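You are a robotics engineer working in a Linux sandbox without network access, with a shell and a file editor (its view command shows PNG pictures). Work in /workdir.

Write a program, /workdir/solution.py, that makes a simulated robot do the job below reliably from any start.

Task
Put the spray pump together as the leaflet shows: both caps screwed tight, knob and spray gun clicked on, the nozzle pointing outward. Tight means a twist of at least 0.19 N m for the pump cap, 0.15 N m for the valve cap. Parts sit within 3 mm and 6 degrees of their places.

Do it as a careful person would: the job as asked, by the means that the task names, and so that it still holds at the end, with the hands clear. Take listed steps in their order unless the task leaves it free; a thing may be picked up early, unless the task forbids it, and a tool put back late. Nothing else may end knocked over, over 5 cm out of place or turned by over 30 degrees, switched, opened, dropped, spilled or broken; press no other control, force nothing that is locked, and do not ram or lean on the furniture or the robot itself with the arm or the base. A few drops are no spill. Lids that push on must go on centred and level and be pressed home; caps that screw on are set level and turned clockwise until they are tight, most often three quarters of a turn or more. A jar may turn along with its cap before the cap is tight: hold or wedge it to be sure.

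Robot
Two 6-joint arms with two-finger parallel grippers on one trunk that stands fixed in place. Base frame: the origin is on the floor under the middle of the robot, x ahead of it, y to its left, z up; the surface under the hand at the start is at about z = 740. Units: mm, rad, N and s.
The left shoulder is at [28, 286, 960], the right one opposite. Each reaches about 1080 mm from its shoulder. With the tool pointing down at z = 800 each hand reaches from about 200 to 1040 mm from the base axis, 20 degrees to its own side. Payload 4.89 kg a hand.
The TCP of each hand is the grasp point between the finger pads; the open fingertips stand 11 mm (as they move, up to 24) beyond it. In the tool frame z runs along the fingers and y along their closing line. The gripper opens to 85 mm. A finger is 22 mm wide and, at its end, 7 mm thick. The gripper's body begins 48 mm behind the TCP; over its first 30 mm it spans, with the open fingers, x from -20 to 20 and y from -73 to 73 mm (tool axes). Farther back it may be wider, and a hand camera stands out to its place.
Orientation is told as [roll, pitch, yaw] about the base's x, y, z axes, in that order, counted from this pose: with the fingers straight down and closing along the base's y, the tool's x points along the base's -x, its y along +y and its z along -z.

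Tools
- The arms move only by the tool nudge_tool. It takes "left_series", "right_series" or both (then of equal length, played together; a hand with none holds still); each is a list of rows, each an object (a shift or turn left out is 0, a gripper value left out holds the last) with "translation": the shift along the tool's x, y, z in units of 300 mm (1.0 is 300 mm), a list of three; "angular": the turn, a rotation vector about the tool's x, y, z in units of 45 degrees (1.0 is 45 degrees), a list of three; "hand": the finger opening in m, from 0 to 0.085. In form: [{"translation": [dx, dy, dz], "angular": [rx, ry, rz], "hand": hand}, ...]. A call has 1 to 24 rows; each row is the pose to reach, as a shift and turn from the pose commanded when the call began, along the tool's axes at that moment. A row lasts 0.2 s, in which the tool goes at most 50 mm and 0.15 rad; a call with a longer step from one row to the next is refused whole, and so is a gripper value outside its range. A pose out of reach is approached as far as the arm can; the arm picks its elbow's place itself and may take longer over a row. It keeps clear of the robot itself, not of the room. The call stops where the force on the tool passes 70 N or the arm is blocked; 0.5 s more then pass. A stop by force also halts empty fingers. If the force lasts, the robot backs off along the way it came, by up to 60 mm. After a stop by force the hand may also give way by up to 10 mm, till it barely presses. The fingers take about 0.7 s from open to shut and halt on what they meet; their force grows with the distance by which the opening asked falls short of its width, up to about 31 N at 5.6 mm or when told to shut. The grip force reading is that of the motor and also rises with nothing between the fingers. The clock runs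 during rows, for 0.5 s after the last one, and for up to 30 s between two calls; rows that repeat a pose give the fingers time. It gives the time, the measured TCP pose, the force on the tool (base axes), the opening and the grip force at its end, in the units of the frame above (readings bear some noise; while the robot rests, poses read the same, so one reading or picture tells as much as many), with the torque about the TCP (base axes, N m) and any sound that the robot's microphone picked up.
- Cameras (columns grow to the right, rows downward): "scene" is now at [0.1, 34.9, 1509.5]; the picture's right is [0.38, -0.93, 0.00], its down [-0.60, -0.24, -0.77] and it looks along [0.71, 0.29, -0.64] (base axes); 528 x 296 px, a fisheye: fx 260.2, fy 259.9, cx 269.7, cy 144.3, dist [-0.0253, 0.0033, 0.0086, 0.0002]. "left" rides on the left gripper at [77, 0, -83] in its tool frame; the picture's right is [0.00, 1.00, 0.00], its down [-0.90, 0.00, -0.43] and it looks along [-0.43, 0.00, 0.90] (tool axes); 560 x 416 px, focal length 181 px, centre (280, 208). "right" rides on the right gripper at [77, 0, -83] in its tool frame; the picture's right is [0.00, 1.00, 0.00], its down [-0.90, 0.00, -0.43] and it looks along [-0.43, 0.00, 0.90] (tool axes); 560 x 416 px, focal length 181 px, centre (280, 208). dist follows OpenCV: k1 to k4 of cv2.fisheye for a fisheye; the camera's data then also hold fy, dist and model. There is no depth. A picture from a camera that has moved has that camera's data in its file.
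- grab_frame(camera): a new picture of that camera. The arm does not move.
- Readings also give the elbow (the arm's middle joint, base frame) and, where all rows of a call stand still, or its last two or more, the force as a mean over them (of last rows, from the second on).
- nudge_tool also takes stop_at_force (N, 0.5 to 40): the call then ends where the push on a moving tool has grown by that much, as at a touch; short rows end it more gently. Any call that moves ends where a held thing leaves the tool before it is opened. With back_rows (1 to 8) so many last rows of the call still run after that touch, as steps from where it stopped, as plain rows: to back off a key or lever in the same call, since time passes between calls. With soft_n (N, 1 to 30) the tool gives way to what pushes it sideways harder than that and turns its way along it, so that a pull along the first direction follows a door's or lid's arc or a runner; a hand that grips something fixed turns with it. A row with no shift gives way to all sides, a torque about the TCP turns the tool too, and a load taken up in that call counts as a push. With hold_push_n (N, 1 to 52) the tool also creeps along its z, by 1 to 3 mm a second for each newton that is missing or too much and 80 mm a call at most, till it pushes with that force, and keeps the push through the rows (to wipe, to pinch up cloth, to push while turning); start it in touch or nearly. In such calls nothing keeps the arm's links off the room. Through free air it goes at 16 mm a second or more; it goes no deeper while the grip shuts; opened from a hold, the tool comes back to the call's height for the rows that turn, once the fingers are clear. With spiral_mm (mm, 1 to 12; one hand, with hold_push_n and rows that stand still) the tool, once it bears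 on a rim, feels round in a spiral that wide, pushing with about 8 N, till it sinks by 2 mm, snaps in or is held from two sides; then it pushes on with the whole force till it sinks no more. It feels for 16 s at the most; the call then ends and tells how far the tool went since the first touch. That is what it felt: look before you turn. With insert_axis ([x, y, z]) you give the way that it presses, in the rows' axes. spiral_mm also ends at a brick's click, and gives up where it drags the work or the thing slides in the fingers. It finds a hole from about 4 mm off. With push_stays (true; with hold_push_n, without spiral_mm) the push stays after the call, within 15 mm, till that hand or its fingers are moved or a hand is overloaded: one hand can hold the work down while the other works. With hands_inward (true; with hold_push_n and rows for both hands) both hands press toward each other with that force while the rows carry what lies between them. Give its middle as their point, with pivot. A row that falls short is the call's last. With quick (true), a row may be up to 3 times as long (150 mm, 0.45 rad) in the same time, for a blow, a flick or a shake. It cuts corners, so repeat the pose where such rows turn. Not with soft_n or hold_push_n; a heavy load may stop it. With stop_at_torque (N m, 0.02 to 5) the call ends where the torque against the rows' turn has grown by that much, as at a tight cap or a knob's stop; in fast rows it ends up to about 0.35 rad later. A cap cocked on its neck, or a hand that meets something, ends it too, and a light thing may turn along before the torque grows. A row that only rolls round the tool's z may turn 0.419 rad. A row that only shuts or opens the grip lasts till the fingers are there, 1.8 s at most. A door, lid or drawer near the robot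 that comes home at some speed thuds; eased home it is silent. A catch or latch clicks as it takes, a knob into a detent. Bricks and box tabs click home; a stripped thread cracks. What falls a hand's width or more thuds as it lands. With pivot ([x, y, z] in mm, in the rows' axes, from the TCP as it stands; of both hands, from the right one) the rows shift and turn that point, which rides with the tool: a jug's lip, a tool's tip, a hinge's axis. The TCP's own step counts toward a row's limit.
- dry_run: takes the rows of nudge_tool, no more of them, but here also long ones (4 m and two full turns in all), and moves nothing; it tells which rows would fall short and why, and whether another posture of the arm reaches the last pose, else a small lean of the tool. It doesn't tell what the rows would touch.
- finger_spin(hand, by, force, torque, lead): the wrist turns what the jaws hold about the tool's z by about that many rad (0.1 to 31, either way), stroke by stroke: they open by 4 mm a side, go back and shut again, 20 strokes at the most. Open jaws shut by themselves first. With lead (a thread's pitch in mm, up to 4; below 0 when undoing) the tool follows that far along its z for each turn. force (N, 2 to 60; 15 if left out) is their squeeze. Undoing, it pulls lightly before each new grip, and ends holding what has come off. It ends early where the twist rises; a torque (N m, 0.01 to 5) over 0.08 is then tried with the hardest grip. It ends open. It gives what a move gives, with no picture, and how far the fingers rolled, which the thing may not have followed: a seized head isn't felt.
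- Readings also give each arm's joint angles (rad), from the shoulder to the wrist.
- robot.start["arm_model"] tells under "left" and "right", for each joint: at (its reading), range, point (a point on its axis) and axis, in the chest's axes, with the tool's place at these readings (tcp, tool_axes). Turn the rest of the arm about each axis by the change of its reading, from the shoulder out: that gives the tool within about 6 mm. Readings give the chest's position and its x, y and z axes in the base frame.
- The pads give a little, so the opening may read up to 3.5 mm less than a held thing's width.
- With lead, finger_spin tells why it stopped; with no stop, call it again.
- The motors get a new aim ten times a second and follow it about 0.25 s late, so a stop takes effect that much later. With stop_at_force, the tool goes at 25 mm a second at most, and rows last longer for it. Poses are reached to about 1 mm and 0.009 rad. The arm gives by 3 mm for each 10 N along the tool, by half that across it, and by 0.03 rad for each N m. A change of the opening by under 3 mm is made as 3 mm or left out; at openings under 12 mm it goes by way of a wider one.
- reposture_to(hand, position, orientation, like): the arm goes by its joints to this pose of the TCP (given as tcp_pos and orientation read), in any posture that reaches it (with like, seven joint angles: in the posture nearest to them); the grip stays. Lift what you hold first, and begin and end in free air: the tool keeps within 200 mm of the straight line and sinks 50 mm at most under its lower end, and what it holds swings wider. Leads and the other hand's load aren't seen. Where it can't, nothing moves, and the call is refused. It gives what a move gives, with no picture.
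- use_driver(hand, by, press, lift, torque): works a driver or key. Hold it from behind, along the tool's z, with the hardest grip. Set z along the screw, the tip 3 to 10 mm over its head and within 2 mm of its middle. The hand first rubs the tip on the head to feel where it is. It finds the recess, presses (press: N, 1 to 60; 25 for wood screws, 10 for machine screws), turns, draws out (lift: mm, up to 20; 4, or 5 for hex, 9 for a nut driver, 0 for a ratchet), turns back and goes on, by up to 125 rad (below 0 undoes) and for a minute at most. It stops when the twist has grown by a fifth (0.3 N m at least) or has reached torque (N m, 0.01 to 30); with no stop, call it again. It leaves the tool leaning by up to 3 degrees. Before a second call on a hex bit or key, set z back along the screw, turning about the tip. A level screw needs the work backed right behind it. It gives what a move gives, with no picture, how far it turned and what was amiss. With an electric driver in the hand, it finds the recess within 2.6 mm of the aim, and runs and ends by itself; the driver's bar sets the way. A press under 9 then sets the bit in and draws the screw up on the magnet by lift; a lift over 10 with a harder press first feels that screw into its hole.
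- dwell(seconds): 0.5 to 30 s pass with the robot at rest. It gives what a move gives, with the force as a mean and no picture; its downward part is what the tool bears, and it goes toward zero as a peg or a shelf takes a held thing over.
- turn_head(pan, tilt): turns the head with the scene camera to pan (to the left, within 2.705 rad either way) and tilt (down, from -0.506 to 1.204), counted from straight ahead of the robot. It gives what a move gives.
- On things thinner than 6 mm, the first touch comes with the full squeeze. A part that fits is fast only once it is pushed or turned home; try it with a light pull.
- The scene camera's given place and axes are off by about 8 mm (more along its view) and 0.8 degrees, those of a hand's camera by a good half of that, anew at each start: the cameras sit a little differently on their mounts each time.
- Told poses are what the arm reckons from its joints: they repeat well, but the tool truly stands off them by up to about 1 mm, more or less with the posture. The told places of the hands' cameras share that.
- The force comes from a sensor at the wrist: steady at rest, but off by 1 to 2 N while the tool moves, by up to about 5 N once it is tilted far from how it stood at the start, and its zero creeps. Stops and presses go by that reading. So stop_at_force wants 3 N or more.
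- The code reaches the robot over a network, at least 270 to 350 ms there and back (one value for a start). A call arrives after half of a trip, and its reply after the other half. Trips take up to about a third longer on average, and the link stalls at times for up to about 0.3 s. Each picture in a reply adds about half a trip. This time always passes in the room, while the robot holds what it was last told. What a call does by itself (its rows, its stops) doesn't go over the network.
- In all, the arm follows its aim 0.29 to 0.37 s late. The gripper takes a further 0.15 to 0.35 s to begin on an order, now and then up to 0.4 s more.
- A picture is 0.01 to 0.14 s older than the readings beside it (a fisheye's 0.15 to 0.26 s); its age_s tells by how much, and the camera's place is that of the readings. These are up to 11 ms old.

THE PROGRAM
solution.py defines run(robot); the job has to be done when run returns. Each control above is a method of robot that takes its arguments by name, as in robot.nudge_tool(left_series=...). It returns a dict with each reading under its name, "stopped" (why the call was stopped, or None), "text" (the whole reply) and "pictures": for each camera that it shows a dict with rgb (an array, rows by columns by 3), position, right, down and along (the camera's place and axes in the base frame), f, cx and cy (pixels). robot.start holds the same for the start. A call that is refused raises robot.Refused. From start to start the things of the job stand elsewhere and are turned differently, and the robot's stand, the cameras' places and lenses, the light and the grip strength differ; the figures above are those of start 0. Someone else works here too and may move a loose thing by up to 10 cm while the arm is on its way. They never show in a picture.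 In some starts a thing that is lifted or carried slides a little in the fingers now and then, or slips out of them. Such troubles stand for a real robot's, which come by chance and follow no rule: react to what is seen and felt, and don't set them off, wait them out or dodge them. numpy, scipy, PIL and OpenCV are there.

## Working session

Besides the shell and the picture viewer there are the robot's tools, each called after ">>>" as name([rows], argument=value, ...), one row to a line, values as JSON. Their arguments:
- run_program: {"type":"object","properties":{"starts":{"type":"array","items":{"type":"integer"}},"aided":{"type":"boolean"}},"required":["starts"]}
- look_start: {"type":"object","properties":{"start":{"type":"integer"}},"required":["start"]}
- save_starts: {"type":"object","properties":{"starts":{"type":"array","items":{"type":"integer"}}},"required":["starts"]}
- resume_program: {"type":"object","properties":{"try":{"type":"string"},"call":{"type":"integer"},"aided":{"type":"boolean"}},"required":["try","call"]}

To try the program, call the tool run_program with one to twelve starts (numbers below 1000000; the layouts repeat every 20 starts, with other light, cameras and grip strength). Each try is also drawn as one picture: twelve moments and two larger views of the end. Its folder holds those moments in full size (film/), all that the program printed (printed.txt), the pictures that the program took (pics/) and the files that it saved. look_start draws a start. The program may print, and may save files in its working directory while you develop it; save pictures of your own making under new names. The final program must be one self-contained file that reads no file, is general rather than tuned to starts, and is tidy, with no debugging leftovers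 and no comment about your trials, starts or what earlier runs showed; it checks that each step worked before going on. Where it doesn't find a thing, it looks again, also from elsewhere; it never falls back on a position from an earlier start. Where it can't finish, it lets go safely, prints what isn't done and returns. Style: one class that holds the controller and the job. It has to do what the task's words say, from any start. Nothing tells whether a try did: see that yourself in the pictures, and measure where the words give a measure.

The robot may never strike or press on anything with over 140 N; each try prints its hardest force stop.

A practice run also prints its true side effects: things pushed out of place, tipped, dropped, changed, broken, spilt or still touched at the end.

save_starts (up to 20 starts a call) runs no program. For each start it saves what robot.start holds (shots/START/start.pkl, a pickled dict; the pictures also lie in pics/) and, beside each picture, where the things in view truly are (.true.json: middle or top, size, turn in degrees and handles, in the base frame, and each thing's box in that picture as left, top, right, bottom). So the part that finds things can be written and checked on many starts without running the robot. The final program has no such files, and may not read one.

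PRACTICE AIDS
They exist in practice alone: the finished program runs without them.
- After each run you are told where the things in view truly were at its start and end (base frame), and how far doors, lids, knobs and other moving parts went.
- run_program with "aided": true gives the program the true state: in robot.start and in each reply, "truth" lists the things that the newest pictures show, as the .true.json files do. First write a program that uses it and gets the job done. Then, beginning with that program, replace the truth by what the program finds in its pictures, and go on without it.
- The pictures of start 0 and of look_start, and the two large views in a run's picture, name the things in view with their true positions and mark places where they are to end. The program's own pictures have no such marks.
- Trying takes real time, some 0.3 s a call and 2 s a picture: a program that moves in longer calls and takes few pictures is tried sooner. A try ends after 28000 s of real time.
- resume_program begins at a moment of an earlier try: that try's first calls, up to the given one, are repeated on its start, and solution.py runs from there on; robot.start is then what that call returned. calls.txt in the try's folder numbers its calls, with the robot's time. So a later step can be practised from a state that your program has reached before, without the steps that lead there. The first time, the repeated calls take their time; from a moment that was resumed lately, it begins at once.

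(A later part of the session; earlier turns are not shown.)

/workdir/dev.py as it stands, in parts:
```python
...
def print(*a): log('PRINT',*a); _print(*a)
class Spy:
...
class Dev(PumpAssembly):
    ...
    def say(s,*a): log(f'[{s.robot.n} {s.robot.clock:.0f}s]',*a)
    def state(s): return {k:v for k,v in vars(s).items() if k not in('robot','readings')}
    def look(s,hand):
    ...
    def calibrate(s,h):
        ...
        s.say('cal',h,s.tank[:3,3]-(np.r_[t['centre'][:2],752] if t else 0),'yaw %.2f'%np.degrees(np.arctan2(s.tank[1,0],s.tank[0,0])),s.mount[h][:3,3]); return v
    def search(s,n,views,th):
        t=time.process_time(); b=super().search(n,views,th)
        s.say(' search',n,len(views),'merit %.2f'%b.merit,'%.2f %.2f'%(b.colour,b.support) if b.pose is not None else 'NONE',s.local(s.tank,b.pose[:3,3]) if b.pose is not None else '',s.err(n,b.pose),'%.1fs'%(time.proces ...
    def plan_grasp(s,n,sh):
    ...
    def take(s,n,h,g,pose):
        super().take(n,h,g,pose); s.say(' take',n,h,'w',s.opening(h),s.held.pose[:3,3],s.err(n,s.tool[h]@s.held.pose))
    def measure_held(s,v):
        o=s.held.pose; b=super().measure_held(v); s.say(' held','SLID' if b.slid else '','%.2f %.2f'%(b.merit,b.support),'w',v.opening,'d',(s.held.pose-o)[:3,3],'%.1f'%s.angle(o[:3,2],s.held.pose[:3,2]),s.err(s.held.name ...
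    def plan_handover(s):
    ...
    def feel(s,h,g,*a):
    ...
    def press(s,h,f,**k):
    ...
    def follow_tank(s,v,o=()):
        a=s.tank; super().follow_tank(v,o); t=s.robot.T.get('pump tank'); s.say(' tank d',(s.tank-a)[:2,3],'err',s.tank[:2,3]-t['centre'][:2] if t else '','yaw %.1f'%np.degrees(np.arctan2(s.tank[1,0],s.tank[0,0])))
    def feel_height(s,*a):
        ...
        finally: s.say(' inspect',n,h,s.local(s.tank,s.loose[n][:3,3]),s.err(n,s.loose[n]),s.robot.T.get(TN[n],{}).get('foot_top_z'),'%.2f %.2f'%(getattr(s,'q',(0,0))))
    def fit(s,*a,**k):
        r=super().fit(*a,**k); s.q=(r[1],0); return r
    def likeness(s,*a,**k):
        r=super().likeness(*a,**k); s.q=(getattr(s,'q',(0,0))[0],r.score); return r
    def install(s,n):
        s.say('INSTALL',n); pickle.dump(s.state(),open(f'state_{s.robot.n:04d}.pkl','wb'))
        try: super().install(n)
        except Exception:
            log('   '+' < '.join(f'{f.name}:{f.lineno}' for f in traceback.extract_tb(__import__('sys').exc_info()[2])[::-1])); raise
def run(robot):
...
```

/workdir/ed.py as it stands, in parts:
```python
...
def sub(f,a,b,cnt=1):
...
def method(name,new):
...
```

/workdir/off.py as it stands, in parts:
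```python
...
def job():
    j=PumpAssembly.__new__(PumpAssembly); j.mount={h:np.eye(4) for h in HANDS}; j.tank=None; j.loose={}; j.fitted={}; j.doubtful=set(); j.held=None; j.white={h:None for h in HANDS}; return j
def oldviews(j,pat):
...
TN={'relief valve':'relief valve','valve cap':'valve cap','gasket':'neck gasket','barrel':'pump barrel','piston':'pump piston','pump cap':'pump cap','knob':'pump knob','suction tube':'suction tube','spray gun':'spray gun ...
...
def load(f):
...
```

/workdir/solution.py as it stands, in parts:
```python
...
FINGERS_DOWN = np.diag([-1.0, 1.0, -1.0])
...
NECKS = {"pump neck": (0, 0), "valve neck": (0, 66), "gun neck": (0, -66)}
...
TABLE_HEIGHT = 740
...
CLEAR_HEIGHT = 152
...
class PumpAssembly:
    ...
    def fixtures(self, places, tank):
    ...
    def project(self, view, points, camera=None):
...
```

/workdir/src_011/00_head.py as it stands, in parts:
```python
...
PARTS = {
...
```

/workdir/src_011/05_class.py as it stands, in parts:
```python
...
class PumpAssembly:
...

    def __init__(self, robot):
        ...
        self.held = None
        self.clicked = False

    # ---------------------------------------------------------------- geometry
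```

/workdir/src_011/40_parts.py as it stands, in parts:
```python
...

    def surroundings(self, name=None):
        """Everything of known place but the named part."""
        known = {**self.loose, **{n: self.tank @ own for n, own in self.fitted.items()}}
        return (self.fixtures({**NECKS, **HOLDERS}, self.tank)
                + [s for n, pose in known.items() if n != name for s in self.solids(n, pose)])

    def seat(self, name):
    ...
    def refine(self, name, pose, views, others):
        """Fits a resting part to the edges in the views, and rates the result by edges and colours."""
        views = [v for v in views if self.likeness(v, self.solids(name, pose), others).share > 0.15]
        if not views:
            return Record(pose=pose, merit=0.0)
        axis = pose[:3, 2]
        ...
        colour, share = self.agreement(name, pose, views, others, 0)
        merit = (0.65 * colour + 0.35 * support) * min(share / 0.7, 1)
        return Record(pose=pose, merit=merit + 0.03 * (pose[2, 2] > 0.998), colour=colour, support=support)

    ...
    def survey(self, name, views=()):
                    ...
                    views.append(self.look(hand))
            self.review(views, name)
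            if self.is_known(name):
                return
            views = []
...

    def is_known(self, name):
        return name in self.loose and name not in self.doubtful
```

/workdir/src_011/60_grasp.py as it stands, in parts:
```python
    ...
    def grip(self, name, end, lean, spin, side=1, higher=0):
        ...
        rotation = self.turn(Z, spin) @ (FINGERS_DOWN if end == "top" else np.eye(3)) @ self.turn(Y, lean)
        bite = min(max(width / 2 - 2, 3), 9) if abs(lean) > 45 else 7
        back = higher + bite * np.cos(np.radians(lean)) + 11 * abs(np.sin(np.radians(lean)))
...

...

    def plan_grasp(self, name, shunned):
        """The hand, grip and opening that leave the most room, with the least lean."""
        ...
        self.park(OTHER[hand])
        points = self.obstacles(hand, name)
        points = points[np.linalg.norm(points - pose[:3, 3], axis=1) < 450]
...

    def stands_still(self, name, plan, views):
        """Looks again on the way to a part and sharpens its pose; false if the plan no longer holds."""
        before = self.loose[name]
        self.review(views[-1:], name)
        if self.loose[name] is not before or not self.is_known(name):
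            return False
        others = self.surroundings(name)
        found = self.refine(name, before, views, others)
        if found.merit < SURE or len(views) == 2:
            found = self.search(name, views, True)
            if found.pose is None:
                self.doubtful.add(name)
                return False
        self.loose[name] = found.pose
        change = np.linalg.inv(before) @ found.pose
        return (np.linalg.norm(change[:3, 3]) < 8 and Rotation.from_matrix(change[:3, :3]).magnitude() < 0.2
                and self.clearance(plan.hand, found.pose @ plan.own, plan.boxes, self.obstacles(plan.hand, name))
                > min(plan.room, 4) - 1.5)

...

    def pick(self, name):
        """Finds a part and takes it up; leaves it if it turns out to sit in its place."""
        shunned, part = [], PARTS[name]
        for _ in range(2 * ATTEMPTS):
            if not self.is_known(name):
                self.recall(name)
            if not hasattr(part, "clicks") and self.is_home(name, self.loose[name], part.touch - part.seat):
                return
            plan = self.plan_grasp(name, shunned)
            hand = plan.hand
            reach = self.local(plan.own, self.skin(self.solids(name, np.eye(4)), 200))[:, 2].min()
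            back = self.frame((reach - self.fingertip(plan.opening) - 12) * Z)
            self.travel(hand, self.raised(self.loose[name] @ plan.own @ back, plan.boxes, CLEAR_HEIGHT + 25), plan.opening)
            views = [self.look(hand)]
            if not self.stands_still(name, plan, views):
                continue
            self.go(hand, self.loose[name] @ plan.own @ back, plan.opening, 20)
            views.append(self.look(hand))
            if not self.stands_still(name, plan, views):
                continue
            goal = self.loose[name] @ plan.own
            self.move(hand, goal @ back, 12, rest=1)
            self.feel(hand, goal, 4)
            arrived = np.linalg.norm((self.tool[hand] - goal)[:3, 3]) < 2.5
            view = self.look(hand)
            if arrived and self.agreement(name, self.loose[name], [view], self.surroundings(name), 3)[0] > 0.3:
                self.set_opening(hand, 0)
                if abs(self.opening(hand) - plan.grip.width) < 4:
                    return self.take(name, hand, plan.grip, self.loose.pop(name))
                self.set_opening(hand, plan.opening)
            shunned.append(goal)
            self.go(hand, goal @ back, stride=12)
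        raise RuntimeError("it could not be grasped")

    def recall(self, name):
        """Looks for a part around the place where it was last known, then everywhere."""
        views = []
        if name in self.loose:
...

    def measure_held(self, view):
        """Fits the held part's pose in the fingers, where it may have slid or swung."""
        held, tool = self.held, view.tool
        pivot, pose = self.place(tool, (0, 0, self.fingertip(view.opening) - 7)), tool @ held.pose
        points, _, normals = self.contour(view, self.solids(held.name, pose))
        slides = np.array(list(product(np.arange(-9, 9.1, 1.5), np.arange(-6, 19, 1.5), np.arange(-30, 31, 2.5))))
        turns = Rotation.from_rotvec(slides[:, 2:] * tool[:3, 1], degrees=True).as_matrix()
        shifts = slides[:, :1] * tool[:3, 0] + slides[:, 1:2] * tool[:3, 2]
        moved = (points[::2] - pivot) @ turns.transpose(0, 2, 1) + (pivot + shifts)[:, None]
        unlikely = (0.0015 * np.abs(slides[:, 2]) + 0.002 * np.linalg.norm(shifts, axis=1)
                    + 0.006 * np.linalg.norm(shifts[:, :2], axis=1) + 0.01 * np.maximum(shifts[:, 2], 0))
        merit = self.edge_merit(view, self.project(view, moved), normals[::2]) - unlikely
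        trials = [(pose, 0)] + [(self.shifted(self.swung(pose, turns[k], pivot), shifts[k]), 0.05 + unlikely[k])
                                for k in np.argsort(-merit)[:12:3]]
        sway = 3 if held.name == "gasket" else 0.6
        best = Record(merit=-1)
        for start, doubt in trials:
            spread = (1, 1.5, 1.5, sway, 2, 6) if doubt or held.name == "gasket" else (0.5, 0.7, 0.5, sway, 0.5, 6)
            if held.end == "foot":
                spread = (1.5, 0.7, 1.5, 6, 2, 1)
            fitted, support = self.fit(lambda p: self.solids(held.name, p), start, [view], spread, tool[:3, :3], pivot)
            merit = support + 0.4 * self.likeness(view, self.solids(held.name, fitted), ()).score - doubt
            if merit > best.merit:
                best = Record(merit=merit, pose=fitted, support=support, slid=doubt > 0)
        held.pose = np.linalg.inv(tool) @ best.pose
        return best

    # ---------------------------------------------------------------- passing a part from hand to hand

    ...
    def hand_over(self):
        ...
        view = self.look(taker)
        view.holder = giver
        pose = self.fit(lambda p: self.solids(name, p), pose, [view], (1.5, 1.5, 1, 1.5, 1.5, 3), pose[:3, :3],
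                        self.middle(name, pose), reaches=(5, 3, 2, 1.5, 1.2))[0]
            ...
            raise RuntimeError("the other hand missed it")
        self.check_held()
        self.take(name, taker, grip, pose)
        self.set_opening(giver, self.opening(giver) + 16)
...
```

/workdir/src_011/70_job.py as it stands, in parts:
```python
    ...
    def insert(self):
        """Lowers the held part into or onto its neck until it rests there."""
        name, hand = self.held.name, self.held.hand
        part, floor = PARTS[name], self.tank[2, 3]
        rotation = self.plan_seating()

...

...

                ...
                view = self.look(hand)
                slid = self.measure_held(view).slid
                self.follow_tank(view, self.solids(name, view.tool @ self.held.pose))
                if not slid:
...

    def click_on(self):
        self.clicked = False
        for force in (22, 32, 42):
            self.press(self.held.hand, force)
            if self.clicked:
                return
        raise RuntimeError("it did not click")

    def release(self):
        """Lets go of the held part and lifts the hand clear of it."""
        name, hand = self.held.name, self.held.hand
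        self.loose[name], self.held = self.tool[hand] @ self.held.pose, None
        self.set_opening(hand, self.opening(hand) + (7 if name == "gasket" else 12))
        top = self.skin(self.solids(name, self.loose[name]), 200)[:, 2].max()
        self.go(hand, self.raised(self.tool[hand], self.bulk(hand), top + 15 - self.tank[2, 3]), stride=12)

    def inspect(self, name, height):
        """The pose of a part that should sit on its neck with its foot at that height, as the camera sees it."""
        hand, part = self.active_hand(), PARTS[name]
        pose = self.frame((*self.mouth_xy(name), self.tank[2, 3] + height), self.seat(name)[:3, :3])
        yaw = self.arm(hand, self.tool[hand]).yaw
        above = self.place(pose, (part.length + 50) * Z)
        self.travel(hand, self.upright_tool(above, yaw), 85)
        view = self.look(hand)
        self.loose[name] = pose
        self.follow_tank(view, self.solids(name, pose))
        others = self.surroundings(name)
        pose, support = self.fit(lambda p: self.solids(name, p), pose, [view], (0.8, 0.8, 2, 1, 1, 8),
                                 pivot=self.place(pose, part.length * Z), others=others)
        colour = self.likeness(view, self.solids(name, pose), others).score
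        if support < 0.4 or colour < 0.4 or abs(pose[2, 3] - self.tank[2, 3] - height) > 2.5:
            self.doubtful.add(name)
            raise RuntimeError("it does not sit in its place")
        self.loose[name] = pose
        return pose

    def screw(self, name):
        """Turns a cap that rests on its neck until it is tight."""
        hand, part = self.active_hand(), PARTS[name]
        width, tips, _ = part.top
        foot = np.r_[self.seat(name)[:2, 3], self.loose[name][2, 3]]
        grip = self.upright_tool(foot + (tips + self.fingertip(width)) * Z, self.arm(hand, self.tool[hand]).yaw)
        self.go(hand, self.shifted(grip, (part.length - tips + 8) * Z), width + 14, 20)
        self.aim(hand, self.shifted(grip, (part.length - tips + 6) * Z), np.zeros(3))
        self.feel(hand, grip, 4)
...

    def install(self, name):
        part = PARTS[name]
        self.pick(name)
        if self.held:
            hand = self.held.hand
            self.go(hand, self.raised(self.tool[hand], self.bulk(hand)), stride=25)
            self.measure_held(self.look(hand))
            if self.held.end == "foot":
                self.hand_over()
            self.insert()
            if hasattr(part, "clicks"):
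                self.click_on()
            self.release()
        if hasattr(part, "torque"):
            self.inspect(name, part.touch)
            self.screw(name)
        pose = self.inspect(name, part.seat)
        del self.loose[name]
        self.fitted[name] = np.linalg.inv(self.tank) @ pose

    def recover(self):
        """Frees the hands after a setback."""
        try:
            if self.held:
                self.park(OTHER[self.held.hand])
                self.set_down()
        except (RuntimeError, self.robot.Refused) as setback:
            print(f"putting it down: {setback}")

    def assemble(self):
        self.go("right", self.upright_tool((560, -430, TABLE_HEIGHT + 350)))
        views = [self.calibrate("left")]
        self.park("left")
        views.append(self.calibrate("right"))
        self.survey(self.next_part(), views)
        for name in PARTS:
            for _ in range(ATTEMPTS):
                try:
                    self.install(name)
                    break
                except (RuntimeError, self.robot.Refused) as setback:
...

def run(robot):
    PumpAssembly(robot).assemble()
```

```bash
cd /workdir && ls -t /tmp/bash_jobs.*/ | head -3; d=$(ls -td /tmp/bash_jobs.*/* | sed -n 3p); ls $d; cat src/05_class.py | head -8; diff -rq src src_011
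```

```text
95ebcdfe9d54
body.py
build.py
c1.py
cal9.pkl
cal_left.npy
cal_right.npy
dev.py
ds.py
ed.py
f1.py
f2.py
f3.py
f4.py
f5.py
geo0.py
lib0.py
lib1.py
lib2.py
mont.py
o1.txt
o2.txt
off.py
pics
runs
shots
slips.py
solution.py
src
src_011
start0
t1.py
t2.py
t3.py
t4.py
t5.py
t6.py
tr.py
v1.py
v2.py
v3.py

EDGE_WEIGHT = 0.6
FOUND, SURE = 0.42, 0.62
ATTEMPTS = 6


class PumpAssembly:
    """Sees with the two hand cameras, plans clear grasps and fits the parts one by one."""
Files src/00_head.py and src_011/00_head.py differ
```

```bash
cd /workdir && cat > e1.py <<'EOF'
from ed import *
sub('05_class.py','FOUND, SURE = 0.42, 0.62','FOUND, SURE = 0.45, 0.65')
sub('05_class.py','        self.clicked = False\n','        self.clicked = False\n        self.fastened = set()\n')
sub('05_class.py','''

    # ---------------------------------------------------------------- geometry
''','\n')
method('search','''
    def search(self, name, views, thorough, last=None):
        """The pose in which a part best explains the views, with its merit; last is where it was before."""
        part, others = PARTS[name], self.surroundings(name)
        guesses = [] if last is None else [last, self.flipped(name, last)]
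        if hasattr(part, "holder"):
            guesses.append(self.tank @ self.frame((*HOLDERS[part.holder], 0)))
        if name == self.next_part():
            guesses.append(self.shifted(self.seat(name), (part.touch - part.seat) * Z * (name != "gasket")))
        best, blobs = Record(pose=None, merit=0.0), None
        for rotations in [None] + self.attitudes(name)[:None if thorough else 1]:
            if rotations:
                if blobs is None:
                    blobs = sorted((b for v in views for b in self.blobs(name, v, others)), key=lambda b: b.rank)[:8]
                guesses = [pose for blob in blobs for pose in self.guesses(name, blob, rotations, others)]
            guesses.sort(key=lambda p: self.oddness(name, p) - self.agreement(name, p, views, others, 2)[0])
            for pose in guesses[:4]:
                found = self.refine(name, pose, views, others)
                best = found if found.merit > best.merit + 0.01 else best
            if best.merit > SURE:
                break
        return best

    def flipped(self, name, pose):
        """A pose turned end for end."""
        return self.swung(pose, self.turn(X if abs(pose[2, 2]) > 0.8 else Z, 180), self.middle(name, pose))

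    def oddness(self, name, pose):
        """How unlikely it is, from 0 to 1, that a part has come to rest in a pose."""
        points = self.skin(self.solids(name, pose), 6)
        xy = self.local(self.tank, self.middle(name, pose))[:2]
        if not ((xy > SEARCH_AREA[0]) & (xy < SEARCH_AREA[1])).all():
            return 1.0
        inside = np.zeros(len(points), bool)
        for other in set(self.loose) - self.doubtful - {name}:
            for corners, _, frame in self.solids(other, self.loose[other]):
                x, y, z = self.local(frame, points).T
                inside |= (np.hypot(x, y) < corners[:, 0].max()) & (z > corners[:, 1].min()) & (z < corners[:, 1].max())
        if inside.mean() > 0.2:
            return 1.0
        tilt = self.angle(pose[:3, 2], Z)
        if tilt < 3 or tilt > 177 or abs(tilt - PARTS[name].lying) < 7:
            return 0.0 if tilt < 3 or name == "spray gun" else 0.05
        propped = np.ptp(self.ground(points)) > 0 or cKDTree(self.scenery(name)).query(points)[0].min() < 5
        return 0.1 if propped else 0.3
''')
sub('40_parts.py','''        merit = (0.65 * colour + 0.35 * support) * min(share / 0.7, 1)
        return Record(pose=pose, merit=merit + 0.03 * (pose[2, 2] > 0.998), colour=colour, support=support)''',
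'''        merit = np.sqrt(max(colour, 0) * support) * min(share / 0.7, 1) - self.oddness(name, pose)
        return Record(pose=pose, merit=merit, colour=colour, support=support)''')
sub('40_parts.py','return Record(pose=pose, merit=0.0)','return Record(pose=pose, merit=0.0, colour=0.0, support=0.0)')
method('review','''
    def has_left(self, name, views):
        """Whether views from near by show that a part is no longer where it was."""
        pose, others = self.loose[name], self.surroundings(name)
        views = [view for view in views if np.linalg.norm((pose - view.tool)[:2, 3]) < 230]
        if not views:
            return False
        score, share = self.agreement(name, pose, views, others, 3)
        if share < 0.5 or score > 0.4:
            return False
        found = self.refine(name, pose, views, others)
        return found.colour < 0.15 or found.support < 0.5 or np.linalg.norm((found.pose - pose)[:3, 3]) > 6

    def review(self, views, wanted):
        """Checks the remembered places of parts against new views, and looks for those that are missing."""
        names = [n for n in SEARCH_ORDER if n not in self.fitted and not (self.held and self.held.name == n)]
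        gone = {name for name in names if self.is_known(name) and self.has_left(name, views)}
        last = {name: self.loose.pop(name) for name in names if name in gone or name in self.doubtful}
        for least in (SURE, FOUND):
            for name in (n for n in names if n not in self.loose):
                found = self.search(name, views, least == FOUND and (name in wanted or name in gone), last.get(name))
                if found.merit > least:
                    self.loose[name] = found.pose
                    self.doubtful.discard(name)
        for name in set(last) - set(self.loose):
            self.loose[name] = last[name]
            self.doubtful.add(name)
''')
method('survey','''
    def survey(self, wanted, views=()):
        """Looks over the board from more and more places until the wanted parts are found."""
        views = list(views)
        for spots in SURVEY_SPOTS:
            for hand in sorted(HANDS, key=lambda h: h != self.active_hand()):
                self.park(OTHER[hand])
                for x, y in spots:
                    self.travel(hand, self.upright_tool(self.place(self.tank, (x, y * SIDE[hand], 250))), 85)
                    views.append(self.look(hand))
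            self.review(views, wanted)
            if all(self.is_known(name) for name in wanted):
                return
            views = []
''')
method('obstacles','''
    def scenery(self, name=None):
        """Points on everything that stands on the board, the named part apart."""
        return np.vstack([self.box_skin(self.tank, self.tank_boxes(1) + self.block_boxes(), 6),
                          self.skin(self.surroundings(name), 5)])

    def obstacles(self, hand, name=None):
        """Points on everything that a hand may not touch: the scenery, the leaflet and the other hand."""
        y, z = np.mgrid[-330:331:15, -12:260:15].reshape(2, -1)
        leaflet = self.place(self.tank, np.c_[156 + z / 2, y, z])
        other = self.box_skin(self.tool[OTHER[hand]], self.hand_boxes(self.opening(OTHER[hand])), 9)
        return np.vstack([self.scenery(name), leaflet, other])
''')
sub('60_grasp.py','min(max(width / 2 - 2, 3), 9)','min(max(width / 2 - 2.5, 3), 12)')
method('plan_grasp','''
    def grasp_options(self, name, pose, fine):
        """Grips that come at a resting part from above, each with a measure of how awkward it is."""
        part = PARTS[name]
        level = pose[2, :3] if abs(pose[2, 2]) < 0.998 else pose[0, :3]
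        spins = np.degrees(np.arctan2(level[1], level[0])) + np.arange(0, 360, 5 if fine else 15)
        leans = (0, 6, 12, 18, 25, 32) if fine else (0, 12, 25)
        rises = {0, np.clip(part.length - part.top[1] - 7, 0, 9)} if fine else {0}
        ways = ([("top", lean, rise) for lean in {s * a for s in (1, -1) for a in leans} for rise in rises]
                + [("foot", s * a, 0) for s in (1, -1) for a in (90, 78, 65, 30)])
        for (end, lean, rise), spin, side in product(ways, spins, (1, -1) if name == "gasket" else (1,)):
            grip = self.grip(name, end, lean, spin, side, rise)
            tool = pose @ grip.tool
            tilt, skew = self.angle(-Z, tool[:3, 2]), abs(90 - self.angle(Z, tool[:3, 1]))
            if tilt < 36 and not self.fouls_nozzle(name, grip):
                slant = abs(lean) if end == "top" else 120 - abs(lean)
                yield 0.15 * tilt + 0.1 * skew + 0.2 * rise + 0.2 * slant, grip

    def plan_grasp(self, name, shunned):
        """The hand, grip and opening that leave the most room, with the least lean."""
        pose = self.loose[name]
        hand = "left" if self.local(self.tank, pose[:3, 3])[1] > 0 else "right"
        self.park(OTHER[hand])
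        points = self.obstacles(hand, name)
        points = points[np.linalg.norm(points - pose[:3, 3], axis=1) < 450]
        best = Record(cost=np.inf, room=0)
        for fine in (False, True):
            for effort, grip in sorted(self.grasp_options(name, pose, fine), key=lambda option: option[0]):
                tool = pose @ grip.tool
                effort += (0.012 * abs(self.arm(hand, tool).twist)
                           + 4 * sum(np.abs(tool[:3, :3] - old[:3, :3]).max() < 0.4 for old in shunned))
                tips = self.place(tool, list(product((-11, 11), (-grip.width / 2, grip.width / 2),
                                                     [self.fingertip(grip.width)])))
                sunk = (self.ground(tips) + 1.2 - tips[:, 2]).max()
                if sunk > 3 or effort - 20 > best.cost:
                    continue
                tool = self.shifted(tool, max(sunk, 0) * Z)
                for spare in (16,) if name == "gasket" else (20, 10):
                    boxes = self.approach_boxes(grip.width, grip.width + spare)
                    room = self.clearance(hand, tool, boxes, points)
                    for up in (30, 60, 90, 120) if room > 1 and self.angle(-Z, tool[:3, 2]) > 3 else ():
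                        room = min(room, self.clearance(hand, self.shifted(tool, up * Z), boxes, points))
                    cost = effort + 3 * (spare == 10) - 0.5 * min(room, 10) - 3 * min(room, 5)
                    if room > 1 and cost < best.cost:
                        best = Record(cost=cost, hand=hand, grip=grip, own=np.linalg.inv(pose) @ tool, room=room,
                                      opening=grip.width + spare, boxes=boxes)
            if best.room > 4:
                break
        if np.isinf(best.cost):
            self.doubtful.add(name)
            raise RuntimeError("there is no room to grasp it")
        return best
''')
method('stands_still','''
    def stands_still(self, name, plan, views):
        """Looks again on the way to a part and sharpens its pose; false if the plan no longer holds."""
        before = self.loose[name]
        self.review(views[-1:], [name])
        if self.loose[name] is not before or not self.is_known(name):
            return False
        found = self.search(name, views, True, before)
        if found.merit < FOUND:
            self.doubtful.add(name)
            return False
        self.loose[name] = found.pose
        change = np.linalg.inv(before) @ found.pose
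        return (np.linalg.norm(change[:3, 3]) < 8 and Rotation.from_matrix(change[:3, :3]).magnitude() < 0.2
                and self.clearance(plan.hand, found.pose @ plan.own, plan.boxes, self.obstacles(plan.hand, name))
                > min(plan.room, 4) - 1.5)
''')
sub('60_grasp.py','''            self.review(views, name)
        if not self.is_known(name):
            self.survey(name, views)''','''            self.review(views, [name])
        if not self.is_known(name):
            self.survey([name], views)
        if not self.is_known(name):
            raise RuntimeError("it was not found")''')
sub('60_grasp.py','        view.holder = giver\n','')
EOF
python3 e1.py && python3 t2.py 011_start1 011_start2 011_start5
```

```text
011_start1 piston        False 0.74 0.71 0.77 [-1.2  0.2  0.3] tilt 0/0 0.6s
011_start1 suction tube  False 0.79 0.84 0.74 [-0.7  0.3  0.2] tilt 1/0 0.2s
011_start1 knob          False 0.87 0.94 0.81 [-1.1 -1.   0.5] tilt 0/0 2.4s
011_start1 spray gun     False 0.84 0.88 0.80 [-0.5 -0.4  0.9] tilt 91/90 6.5s
011_start1 valve cap     False 0.89 0.90 0.89 [-1.1 -1.2  0.3] tilt 0/0 2.5s
011_start1 gasket        False 0.91 0.93 0.89 [-1.4 -1.   0.6] tilt 0/0 2.6s
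011_start1 barrel        False 0.26 0.34 0.29 [  16.3 -150.1   -0.1] tilt 180/0 2.4s
011_start1 pump cap      False 0.82 0.85 0.79 [-1.5 -0.1 -0.1] tilt 0/0 2.3s
011_start1 relief valve  False 0.63 0.60 0.66 [-0.4 -1.1  0. ] tilt 0/0 2.3s
011_start1 barrel        True 0.40 0.72 0.29 [ -69.2 -324.8  -45.4] tilt 86/0 10.4s
011_start1 relief valve  True 0.68 0.63 0.74 [-0.6 -0.1  2.3] tilt 3/0 8.7s
011_start2 piston        False 0.71 0.71 0.71 [-1.5 -0.5  1.1] tilt 0/0 0.5s
011_start2 suction tube  False 0.61 0.76 0.49 [-1.2 -0.9  0.7] tilt 1/0 2.8s
011_start2 knob          False 0.79 0.91 0.68 [-0.4 -0.7  0.9] tilt 0/0 2.7s
011_start2 spray gun     False 0.67 0.79 0.57 [ 0.6 -0.3  1. ] tilt 90/90 7.0s
011_start2 valve cap     False 0.82 0.92 0.73 [-1.2 -0.8  0.4] tilt 0/0 2.2s
011_start2 gasket        False 0.92 0.93 0.91 [-1.4 -0.6  0.5] tilt 0/0 2.2s
011_start2 barrel        False 0.72 0.80 0.64 [-1.  -0.4  0.5] tilt 0/0 3.0s
011_start2 pump cap      False 0.75 0.80 0.71 [-1.3 -0.7  0.7] tilt 0/0 2.8s
011_start2 relief valve  False 0.52 0.46 0.60 [ 1.8 -0.6  0.7] tilt 0/0 2.4s
011_start2 suction tube  True 0.61 0.75 0.49 [-1.2 -0.9  0.7] tilt 1/0 14.3s
011_start2 relief valve  True 0.55 0.50 0.61 [ 1.7 -0.6  0.7] tilt 0/0 10.0s
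011_start5 piston        False 0.52 0.56 0.48 [-1.1  0.8  0.8] tilt 0/0 2.9s
011_start5 suction tube  False 0.68 0.76 0.61 [-0.4  1.   0.2] tilt 1/0 0.2s
011_start5 knob          False 0.80 0.94 0.68 [-0.4 -1.   0.4] tilt 0/0 2.8s
011_start5 spray gun     False 0.76 0.82 0.70 [-1.   0.5  0.6] tilt 90/90 7.9s
011_start5 valve cap     False 0.80 0.93 0.69 [-1.2 -0.6  0. ] tilt 0/0 2.5s
011_start5 gasket        False 0.82 0.89 0.75 [-1.6  0.6  0.3] tilt 0/0 2.6s
011_start5 barrel        False 0.62 0.86 0.45 [-1.9  0.9 -0. ] tilt 0/0 3.2s
011_start5 pump cap      False 0.66 0.76 0.58 [-1.8 -0.3 -0.1] tilt 0/0 2.8s
011_start5 relief valve  False 0.54 0.56 0.51 [-1.1  0.1  0.2] tilt 0/0 2.3s
011_start5 piston        True 0.52 0.56 0.48 [-1.1  0.8  0.8] tilt 0/0 13.7s
011_start5 barrel        True 0.64 0.87 0.46 [-1.9  0.8 -0. ] tilt 0/0 13.2s
011_start5 relief valve  True 0.54 0.56 0.51 [-1.1  0.1  0.2] tilt 0/0 8.4s
```

```bash
cd /workdir && time python3 t4.py | sed -E 's/[a-z]{3}:[lr] (0|-?90) y-?[0-9]+ r(1[0-9]|2[0-9]) \| //g' | cut -c1-200
```

```text
0 rel:r 0 y-75 r6 | ho 0.8 [ -30. -292.   92.] 1.2
1 ho 0.7 [ -30. -292.   92.] 0.7
2 kno:r 0 y15 r9 | ho 1.2 [ -30. -232.  132.] 0.9
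3 val:r 0 y90 r5 | ho 0.8 [ -30. -292.   92.] 1.0
4 ho 1.0 [ -30. -232.  132.] 0.8
5 ho 0.8 [ -30. -292.   92.] 0.9
6 ho 0.8 [ -30. -292.   92.] 0.8
7 val:r 6 y65 r5 | gas:r 0 y150 r4 | spr:r -90 y27 r6 | ho 0.7 [ -30. -291.   91.] 8.4
8 ho 0.8 [ -30. -292.   92.] 0.7
9 ho 1.0 [ -30. -232.  132.] 0.6
10 ho 1.1 [ -30. -232.  132.] 0.8
11 val:r 0 y60 r7 | spr:r 90 y-74 r8 | ho 0.8 [ -30. -292.   92.] 0.9
12 ho 1.0 [ -30. -232.  132.] 0.7
13 spr:r -90 y-41 r9 | ho 0.7 [ -30. -292.   92.] 0.6
14 ho 0.7 [ -30. -292.   92.] 0.7
15 ho 0.8 [ -30. -292.   92.] 0.8
16 ho 1.1 [ -30. -232.  132.] 0.8
17 gas:r 12 y30 r14 | ho 0.8 [ -30. -292.   92.] 1.2
18 val:r 12 y-45 r11 | gas:l 0 y-30 r7 | ho 1.1 [ -30. -232.  132.] 1.8
19 pum:l 0 y-90 r8 | ho 1.2 [ -30. -232.  132.] 1.1
real	0m25.893s
user	0m25.398s
sys	0m0.693s
```

```bash
cd /workdir && cat > e2.py <<'EOF'
from ed import *
sub('05_class.py','        self.fastened = set()\n','        self.engaged = set()\n        self.misses = []\n        self.setbacks = (RuntimeError, robot.Refused)\n')
sub('40_parts.py','''        views = [v for v in views if self.likeness(v, self.solids(name, pose), others).share > 0.15]
''','''        shown = sorted(((self.likeness(v, self.solids(name, pose), others), v) for v in views), key=lambda s: -s[0].weight)
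        views = [view for seen, view in shown[:3] if seen.share > 0.15]
''')
sub('40_parts.py','''        tilt = self.angle(pose[:3, 2], Z)
        if tilt < 3 or tilt > 177 or abs(tilt - PARTS[name].lying) < 7:
            return 0.0 if tilt < 3 or name == "spray gun" else 0.05
        propped = np.ptp(self.ground(points)) > 0 or cKDTree(self.scenery(name)).query(points)[0].min() < 5
        return 0.1 if propped else 0.3
''','''        missed = 0.08 * sum(n == name and np.linalg.norm(spot - self.middle(name, pose)) < 25 for n, spot in self.misses)
        tilt = self.angle(pose[:3, 2], Z)
        if tilt < 3 or tilt > 177 or abs(tilt - PARTS[name].lying) < 7:
            return missed + (0.0 if tilt < 3 or name == "spray gun" else 0.05)
        propped = np.ptp(self.ground(points)) > 0 or cKDTree(self.scenery(name)).query(points)[0].min() < 5
        return missed + (0.1 if propped else 0.3)
''')
sub('60_grasp.py','''        if found.merit < FOUND:
            self.doubtful.add(name)
            return False
''','''        if found.merit < FOUND:
            self.distrust(name)
            return False
''')
sub('60_grasp.py','''            self.doubtful.add(name)
            raise RuntimeError("there is no room''','''            self.distrust(name)
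            raise RuntimeError("there is no room''')
sub('40_parts.py','''        return name in self.loose and name not in self.doubtful
''','''        return name in self.loose and name not in self.doubtful

    def distrust(self, name):
        """Has a part looked for again, with less faith in the place where it was thought to be."""
        self.doubtful.add(name)
        self.misses.append((name, self.middle(name, self.loose[name])))
''')
sub('60_grasp.py','''        if not self.is_known(name):
            raise RuntimeError("it was not found")''','''        if not self.is_known(name):
            self.misses.clear()
            raise RuntimeError("it was not found")''')
method('is_home','''
    def is_home(self, name, pose):
        """Whether a part sits in or on its neck, fastened or not."""
        own, part = np.linalg.inv(self.seat(name)) @ pose, PARTS[name]
        return np.hypot(*own[:2, 3]) < 3 and -2.5 < own[2, 3] < 2.5 + part.touch - part.seat and self.angle(own[:3, 2], Z) < 5

    def nozzle_error(self, name, pose):
        """Degrees by which the spray gun's nozzle is turned from pointing outward; zero for the round parts."""
        own = np.linalg.inv(self.seat(name)) @ pose
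        return np.degrees(np.arctan2(own[1, 0], own[0, 0])) if name == "spray gun" else 0.0
''')
method('pick','''
    def pick(self, name):
        """Finds a part and grasps it; leaves it if it turns out to sit in its place and needs no push."""
        shunned = []
        for _ in range(2 * ATTEMPTS):
            if not self.is_known(name):
                self.recall(name)
            pose = self.loose[name]
            if self.is_home(name, pose) and (not hasattr(PARTS[name], "clicks")
                                             or self.clicked and abs(self.nozzle_error(name, pose)) < NOZZLE_SLACK):
                return
            plan = self.plan_grasp(name, shunned)
            hand = plan.hand
            reach = self.local(plan.own, self.skin(self.solids(name, np.eye(4)), 200))[:, 2].min()
            back = self.frame((reach - self.fingertip(plan.opening) - 12) * Z)
            self.travel(hand, self.raised(pose @ plan.own @ back, plan.boxes, CLEAR_HEIGHT + 25), plan.opening)
            views = [self.look(hand)]
            if not self.stands_still(name, plan, views):
                continue
            self.go(hand, self.loose[name] @ plan.own @ back, plan.opening, 20)
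            views.append(self.look(hand))
            if not self.stands_still(name, plan, views):
                continue
            goal = self.loose[name] @ plan.own
            self.move(hand, goal @ back, 12, rest=1)
            self.feel(hand, goal, 4)
            arrived = np.linalg.norm((self.tool[hand] - goal)[:3, 3]) < 2.5
            if arrived and not self.has_left(name, [self.look(hand)]):
                self.set_opening(hand, 0)
                if abs(self.opening(hand) - plan.grip.width) < 4:
                    return self.take(name, hand, plan.grip, self.loose.pop(name))
                self.set_opening(hand, plan.opening)
                self.distrust(name)
            shunned.append(goal)
            self.go(hand, goal @ back, stride=12)
        raise RuntimeError("it could not be grasped")
''')
sub('05_class.py','ATTEMPTS = 6','NOZZLE_SLACK = 4\nATTEMPTS = 8')
method('measure_held','''
    def measure_held(self, view):
        """Fits the held part's pose in the fingers, where it may have slid or swung; tells whether it has."""
        held, tool = self.held, view.tool
        pivot, pose = self.place(tool, (0, 0, self.fingertip(view.opening) - 7)), tool @ held.pose

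        def fitted(start, spread):
            found, support = self.fit(lambda p: self.solids(held.name, p), start, [view], spread, tool[:3, :3], pivot)
            return Record(pose=found, merit=support + 0.4 * self.likeness(view, self.solids(held.name, found), ()).score)

        points, _, normals = self.contour(view, self.solids(held.name, pose))
        slides = np.array(list(product(np.arange(-9, 9.1, 1.5), np.arange(-9, 16, 1.5), np.arange(-30, 31, 2.5))))
        turns = Rotation.from_rotvec(slides[:, 2:] * tool[:3, 1], degrees=True).as_matrix()
        shifts = slides[:, :1] * tool[:3, 0] + slides[:, 1:2] * tool[:3, 2]
        moved = (points[::2] - pivot) @ turns.transpose(0, 2, 1) + (pivot + shifts)[:, None]
        unlikely = 0.004 * np.abs(slides[:, 2]) + 0.004 * np.linalg.norm(shifts, axis=1)
        merit = self.edge_merit(view, self.project(view, moved), normals[::2]) - unlikely
        sway, spin = (6, 1) if held.end == "foot" else (2 if held.name == "gasket" else 0.6, 6)
        still = best = fitted(pose, (0.4, 0.7, 0.4, sway, 0.5, spin))
        for k in np.argsort(-merit)[:15:3]:
            trial = fitted(self.shifted(self.swung(pose, turns[k], pivot), shifts[k]), (2, 0.7, 2, sway, 0.7, spin))
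            trial.merit -= 0.02 + unlikely[k]
            apart = self.project(view, self.place(trial.pose, self.local(still.pose, points))) - self.project(view, points)
            if trial.merit > best.merit and np.percentile(np.abs((apart * normals).sum(1)), 85) > 1.0:
                best = trial
        held.pose = np.linalg.inv(tool) @ best.pose
        return best is not still
''')
sub('60_grasp.py','''        self.check_held()
        self.take(name, taker''','''        self.take(name, taker''')
sub('70_job.py','slid = self.measure_held(view).slid','slid = self.measure_held(view)')
method('click_on','''
    def click_on(self):
        """Turns the held part the right way round on its neck, pushes until it clicks and lets go."""
        name, hand = self.held.name, self.held.hand
        self.engaged.add(name)
        pose = self.tool[hand] @ self.held.pose
        error = self.nozzle_error(name, pose)
        if abs(error) > 2:
            self.move(hand, self.swung(self.tool[hand], self.turn(Z, -error), pose[:3, 3]), stop_at_torque=0.3)
        for force in (22, 32, 42):
            if not self.clicked:
                self.press(hand, force)
        self.release()
        if not self.clicked:
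            raise RuntimeError("it did not click")
''')
method('inspect','''
    def inspect(self, name, height):
        """Looks from two sides at a part that should sit on its neck with its foot at that height."""
        hand, part = self.active_hand(), PARTS[name]
        pose = self.frame((*self.mouth_xy(name), self.tank[2, 3] + height), self.seat(name)[:3, :3])
        self.loose[name] = pose
        above = self.place(pose, (part.length + 50) * Z)
        above[2] = max(above[2], self.skin(self.fixed_solids(self.tank), 200)[:, 2].max() + 35)
        arm, views = self.arm(hand, self.tool[hand]), []
        for yaw in (arm.yaw, arm.yaw - 100 * (1 if arm.twist > 0 else -1)):
            self.travel(hand, self.upright_tool(above, yaw), 85)
            views.append(self.look(hand))
        self.follow_tank(views, self.solids(name, pose))
        others, best = self.surroundings(name), Record(support=-1)
        for rise, spin in product((0, 4, 8, 13), (0, -12, 12) if name == "spray gun" else (0,)):
            start = self.frame((*self.mouth_xy(name), pose[2, 3] + rise), self.turn(Z, spin) @ pose[:3, :3])
            found, support = self.fit(lambda p: self.solids(name, p), start, views, (0.8, 0.8, 2, 1.5, 1.5, 8),
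                                      pivot=self.place(start, part.length * Z), others=others)
            if support > best.support + 0.01:
                best = Record(support=support, pose=found)
        colour = self.agreement(name, best.pose, views, others)[0]
        self.loose[name] = best.pose
        if (best.support < 0.45 or colour < 0.2 or abs(best.pose[2, 3] - pose[2, 3]) > 2.5
                or not self.is_home(name, best.pose) or abs(self.nozzle_error(name, best.pose)) > NOZZLE_SLACK):
            self.doubtful.add(name)
            raise RuntimeError("it does not sit in its place")
        return best.pose
''')
method('follow_tank','''
    def fixed_solids(self, tank):
        """The necks and the parts that are fitted to them."""
        return self.fixtures(NECKS, tank) + [s for n, own in self.fitted.items() for s in self.solids(n, tank @ own)]

    def follow_tank(self, views, others=()):
        """The tank has play between its blocks: fits its place anew to what is seen on top of it."""
        tank, support = self.fit(self.fixed_solids, self.tank, views, (1.5, 1.5, 0, 0, 0, 1), others=others,
                                 reaches=(2.5, 1.5, 1.2))
        if support > 0.3:
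            self.tank = tank
''')
method('surroundings','''
    def surroundings(self, name=None):
        """Everything of known place but the named part."""
        return (self.fixtures(HOLDERS, self.tank) + self.fixed_solids(self.tank)
                + [s for n, pose in self.loose.items() if n != name for s in self.solids(n, pose)])
''')
sub('70_job.py','self.follow_tank(view, self.solids(name, view.tool','self.follow_tank([view], self.solids(name, view.tool')
method('screw','''
    def grip_cap(self, name):
        """Grips a cap that sits on its neck, with the tool's axis on the neck's."""
        hand, part = self.active_hand(), PARTS[name]
        width, tips, _ = part.top
        foot = np.r_[self.seat(name)[:2, 3], self.loose[name][2, 3]]
        grip = self.upright_tool(foot + (tips + self.fingertip(width)) * Z, self.arm(hand, self.tool[hand]).yaw)
        self.travel(hand, self.shifted(grip, (part.length - tips + 12) * Z), width + 14)
        self.aim(hand, self.shifted(grip, (part.length - tips + 6) * Z), np.zeros(3))
        self.feel(hand, grip, 4)
        self.set_opening(hand, 0)
        if abs(self.opening(hand) - width) > 3:
            raise RuntimeError("the fingers missed it")
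        return hand

    def screw(self, name):
        """Turns a cap that rests on its neck until it is tight; takes it off again if it jams on the way."""
        hand, part = self.grip_cap(name), PARTS[name]
        width, tips, _ = part.top
        self.press(hand, 6)
        self.engaged.add(name)
        tight = any("torque" in (self.call("finger_spin", hand=hand, by=8.0, force=20, torque=part.torque,
                                           lead=part.pitch)["stopped"] or "") for _ in range(4))
        self.set_opening(hand, width + 12)
        self.go(hand, self.shifted(self.tool[hand], (part.length - tips + 12) * Z), stride=12)
        top = self.feel_height(hand, self.place(self.seat(name), part.length * Z), 0.5 * width, 0)
        self.go(hand, self.shifted(self.tool[hand], 25 * Z), stride=12)
        rise = top - self.seat(name)[2, 3] - part.length
        self.loose[name] = self.shifted(self.seat(name), rise * Z)
        if rise > 2.2:
            self.unscrew(name)
            raise RuntimeError("it has not gone all the way down")
        if not tight:
            raise RuntimeError("it is not tight")

    def unscrew(self, name):
        hand, part = self.grip_cap(name), PARTS[name]
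        for _ in range(3):
            self.call("finger_spin", hand=hand, by=-7.0, force=30, lead=-part.pitch)
            if self.opening(hand) < part.top[0] + 2:
                self.engaged.discard(name)
                self.loose.pop(name)
                own = self.frame((part.top[1] + self.fingertip(part.top[0])) * Z, FINGERS_DOWN)
                self.held = Record(name=name, hand=hand, end="top", pose=own)
                return
''')
s=open('src/70_job.py').read()
s=s[:s.index('    def install(')]+'''    def install(self, name):
        """Fits one part, from wherever it is, and checks the result."""
        part = PARTS[name]
        self.pick(name)
        if self.held:
            hand, pose = self.held.hand, self.tool[self.held.hand] @ self.held.pose
            if name not in self.engaged or np.linalg.norm((pose - self.seat(name))[:3, 3]) > 10:
                self.clicked = False
                self.go(hand, self.raised(self.tool[hand], self.bulk(hand)), stride=25)
                self.measure_held(self.look(hand))
                if self.held.end == "foot":
                    self.hand_over()
                self.insert()
            if hasattr(part, "clicks"):
                self.click_on()
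            else:
                self.release()
        if hasattr(part, "torque"):
            if name not in self.engaged:
                self.inspect(name, part.touch)
            self.screw(name)
        self.fitted[name] = np.linalg.inv(self.tank) @ self.inspect(name, part.seat)
        del self.loose[name]
        self.clicked = False

    def recover(self):
        """Frees the hands after a setback; a held part is put down."""
        for hand in HANDS:
            if self.opening(hand) < 80 and not (self.held and self.held.hand == hand):
                self.set_opening(hand, self.opening(hand) + 12)
        for _ in range(3):
            if self.held:
                self.attempt("putting it down", self.set_down)
        if self.held:
            self.doubtful.add(self.held.name)
            self.release()

    def attempt(self, title, step, *arguments):
        """Runs a step and tells whether it went through."""
        try:
            step(*arguments)
        except self.setbacks as setback:
            print(f"{title}: {setback}")
            return False
        return True

    def prepare(self):
        """Finds the tank and the parts."""
        self.tank = None
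        self.go("right", self.upright_tool((560, -430, TABLE_HEIGHT + 350)))
        views = [self.calibrate("left")]
        self.park("left")
        views.append(self.calibrate("right"))
        self.survey(list(PARTS), views)

    def build(self):
        for name in [name for name in PARTS if name not in self.fitted]:
            for _ in range(ATTEMPTS):
                if self.attempt(name, self.install, name):
                    break
                self.attempt("freeing the hands", self.recover)
            else:
                return

    def assemble(self):
        if any(self.attempt("looking round", self.prepare) for _ in range(3)):
            self.build()
            for hand in HANDS:
                self.attempt("clearing away", self.park, hand)
        left = [name for name in PARTS if name not in self.fitted]
        print("Not done: " + ", ".join(left) if left else "The spray pump is put together.")


def run(robot):
    PumpAssembly(robot).assemble()
'''
open('src/70_job.py','w').write(s)
sub('70_job.py','''        name, hand = self.held.name, self.held.hand
        tool, boxes, points = self.tool[hand], self.bulk''','''        name, hand = self.held.name, self.held.hand
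        self.park(OTHER[hand])
        tool, boxes, points = self.tool[hand], self.bulk''')
# dev hooks
sub('dev.py','''    def search(s,n,views,th):
        t=time.process_time(); b=super().search(n,views,th)
        s.say(''','''    def search(s,n,views,th,last=None):
        t=time.process_time(); b=super().search(n,views,th,last)
        s.say(''')
sub('dev.py','''        o=s.held.pose; b=super().measure_held(v); s.say(' held','SLID' if b.slid else '','%.2f %.2f'%(b.merit,b.support),'w',v.opening,'d',(s.held.pose-o)[:3,3],'%.1f'%s.angle(o[:3,2],s.held.pose[:3,2]),s.err(s.held.name,b.pose)); return b''',
'''        o=s.held.pose; b=super().measure_held(v); t=s.robot.T.get(TN[s.held.name]); now=s.local(v.tool,t['centre']); d=now-s.inhand; s.inhand=now
        s.say(' held',s.held.name,'SLID' if b else '','TRUESLIDE' if np.linalg.norm(d)>2.2 else '',d,'w',v.opening,'d',(s.held.pose-o)[:3,3],'%.1f'%s.angle(o[:3,2],s.held.pose[:3,2]),s.err(s.held.name,v.tool@s.held.pose)); return b''')
sub('dev.py','''super().take(n,h,g,pose); s.say''','''super().take(n,h,g,pose); s.inhand=s.local(s.tool[h],s.robot.T[TN[n]]['centre']); s.say''')
sub('dev.py','''    def fit(s,*a,**k):
        r=super().fit(*a,**k); s.q=(r[1],0); return r
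    def likeness(s,*a,**k):
        r=super().likeness(*a,**k); s.q=(getattr(s,'q',(0,0))[0],r.score); return r
''','''    def fit(s,*a,**k):
        r=super().fit(*a,**k); s.q=(max(r[1],getattr(s,'q',(0,0))[0]),0); return r
    def agreement(s,*a,**k):
        r=super().agreement(*a,**k); s.q=(getattr(s,'q',(0,0))[0],r[0]); return r
    def has_left(s,n,v):
        r=super().has_left(n,v)
        if r: s.say(' GONE',n,s.err(n,s.loose[n]))
        return r
''')
sub('dev.py',"a=s.tank; super().follow_tank(v,o); t=","a=s.tank; super().follow_tank(v,o); s.q=(0,0); t=")
sub('dev.py',"if k not in('robot','readings')","if k not in('robot','readings','setbacks')")
sub('dev.py','''    def install(s,n):''','''    def screw(s,n):
        super().screw(n)
        if not TWIST: return
        h=s.grip_cap(n); r=s.call('dwell',seconds=0.5); t0=r[h+'_ft_torque'][2]; y0=s.arm(h,s.tool[h]).yaw; out=[]
        for k in range(10):
            s.nudge(h,[{'angular':[0,0,a/45]} for a in (0.2,0.4,0.6,0.6,0.6)]); tz=s.readings[h+'_ft_torque'][2]-t0; out.append('%.1f:%.3f'%(s.arm(h,s.tool[h]).yaw-y0,tz))
            if abs(tz)>0.21: break
        s.say(' TWIST',n,out); s.set_opening(h,s.opening(h)+12); s.go(h,s.shifted(s.tool[h],40*Z),stride=12)
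    def install(s,n):''')
sub('dev.py','''def run(robot):
    j=Dev(Spy(robot))
    try: j.assemble()''','''TWIST=False; STATE=None
def run(robot):
    j=Dev(Spy(robot))
    try:
        if STATE:
            vars(j).update({k:v for k,v in pickle.loads(STATE).items() if k not in('tool',)}); j.prepare=lambda:None
        j.assemble()''')
EOF
python3 e2.py && echo 'TWIST=True' > opt.py && python3 build.py dev.py opt.py && python3 -c "import ast;ast.parse(open('solution.py').read())" && python3 - <<'EOF'
import sys; sys.path.insert(0,'/workdir')
from off import *
# quick offline check of measure_held on saved views
for run in ('011_start1','011_start6'):
  for f in sorted(glob.glob(f'runs/{run}/*.pkl'))[:200]:
    if not any(k in f for k in ('install','insert')) : continue
    j,v=load(f)
    if j.held is None or j.held.hand!=v.hand or int(os.path.basename(f)[:4])>345: continue
    n=j.held.name; t=v.T.get(TN[n]); cen=lambda p: j.place(p,[18.5,0,30.5]) if n=='spray gun' else j.middle(n,p)
    t0=time.time(); s=j.measure_held(v); Q=v.tool@j.held.pose
    if s: print(os.path.basename(f)[:12],n,s,(j.local(v.tool,cen(Q))-j.local(v.tool,t['centre'])).round(1),'tilt %.1f/%s'%(j.angle(Q[:3,2],Z),t['tilt']),round(time.time()-t0,1))
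EOF
sed -i 's/j.doubtful=set(); j.held=None;/j.doubtful=set(); j.held=None; j.misses=[]; j.engaged=set();/' off.py; python3 t2.py 011_start5
```

```text
0081_insert. valve cap True [-1.7  0.4  2.9] tilt 4.7/1 0.1
0193_install pump cap True [-2.7 -0.3  1.3] tilt 2.0/0 0.2
011_start5 piston        False 0.54 0.55 0.53 [-0.6  1.7  0.5] tilt 0/0 2.8s
011_start5 suction tube  False 0.65 0.72 0.60 [-0.2 -0.9  0. ] tilt 1/0 0.2s
011_start5 knob          False 0.74 0.92 0.59 [-0.4 -1.8  0. ] tilt 0/0 2.6s
011_start5 spray gun     False 0.77 0.82 0.73 [-1.2  0.4  0.7] tilt 90/90 6.9s
011_start5 valve cap     False 0.74 0.90 0.60 [-1.  -0.3  0. ] tilt 0/0 2.3s
011_start5 gasket        False 0.79 0.89 0.71 [-1.8  1.6 -0.1] tilt 0/0 2.4s
011_start5 barrel        False 0.66 0.88 0.50 [-1.3  0.9 -0.1] tilt 0/0 2.4s
011_start5 pump cap      False 0.67 0.77 0.58 [-1.7 -0.2  0. ] tilt 0/0 2.1s
011_start5 relief valve  False 0.52 0.64 0.43 [-1.5 -1.4  0.1] tilt 0/0 2.0s
011_start5 piston        True 0.54 0.55 0.53 [-0.6  1.7  0.5] tilt 0/0 12.3s
011_start5 relief valve  True 0.52 0.64 0.43 [-1.5 -1.4  0.1] tilt 0/0 7.8s
```

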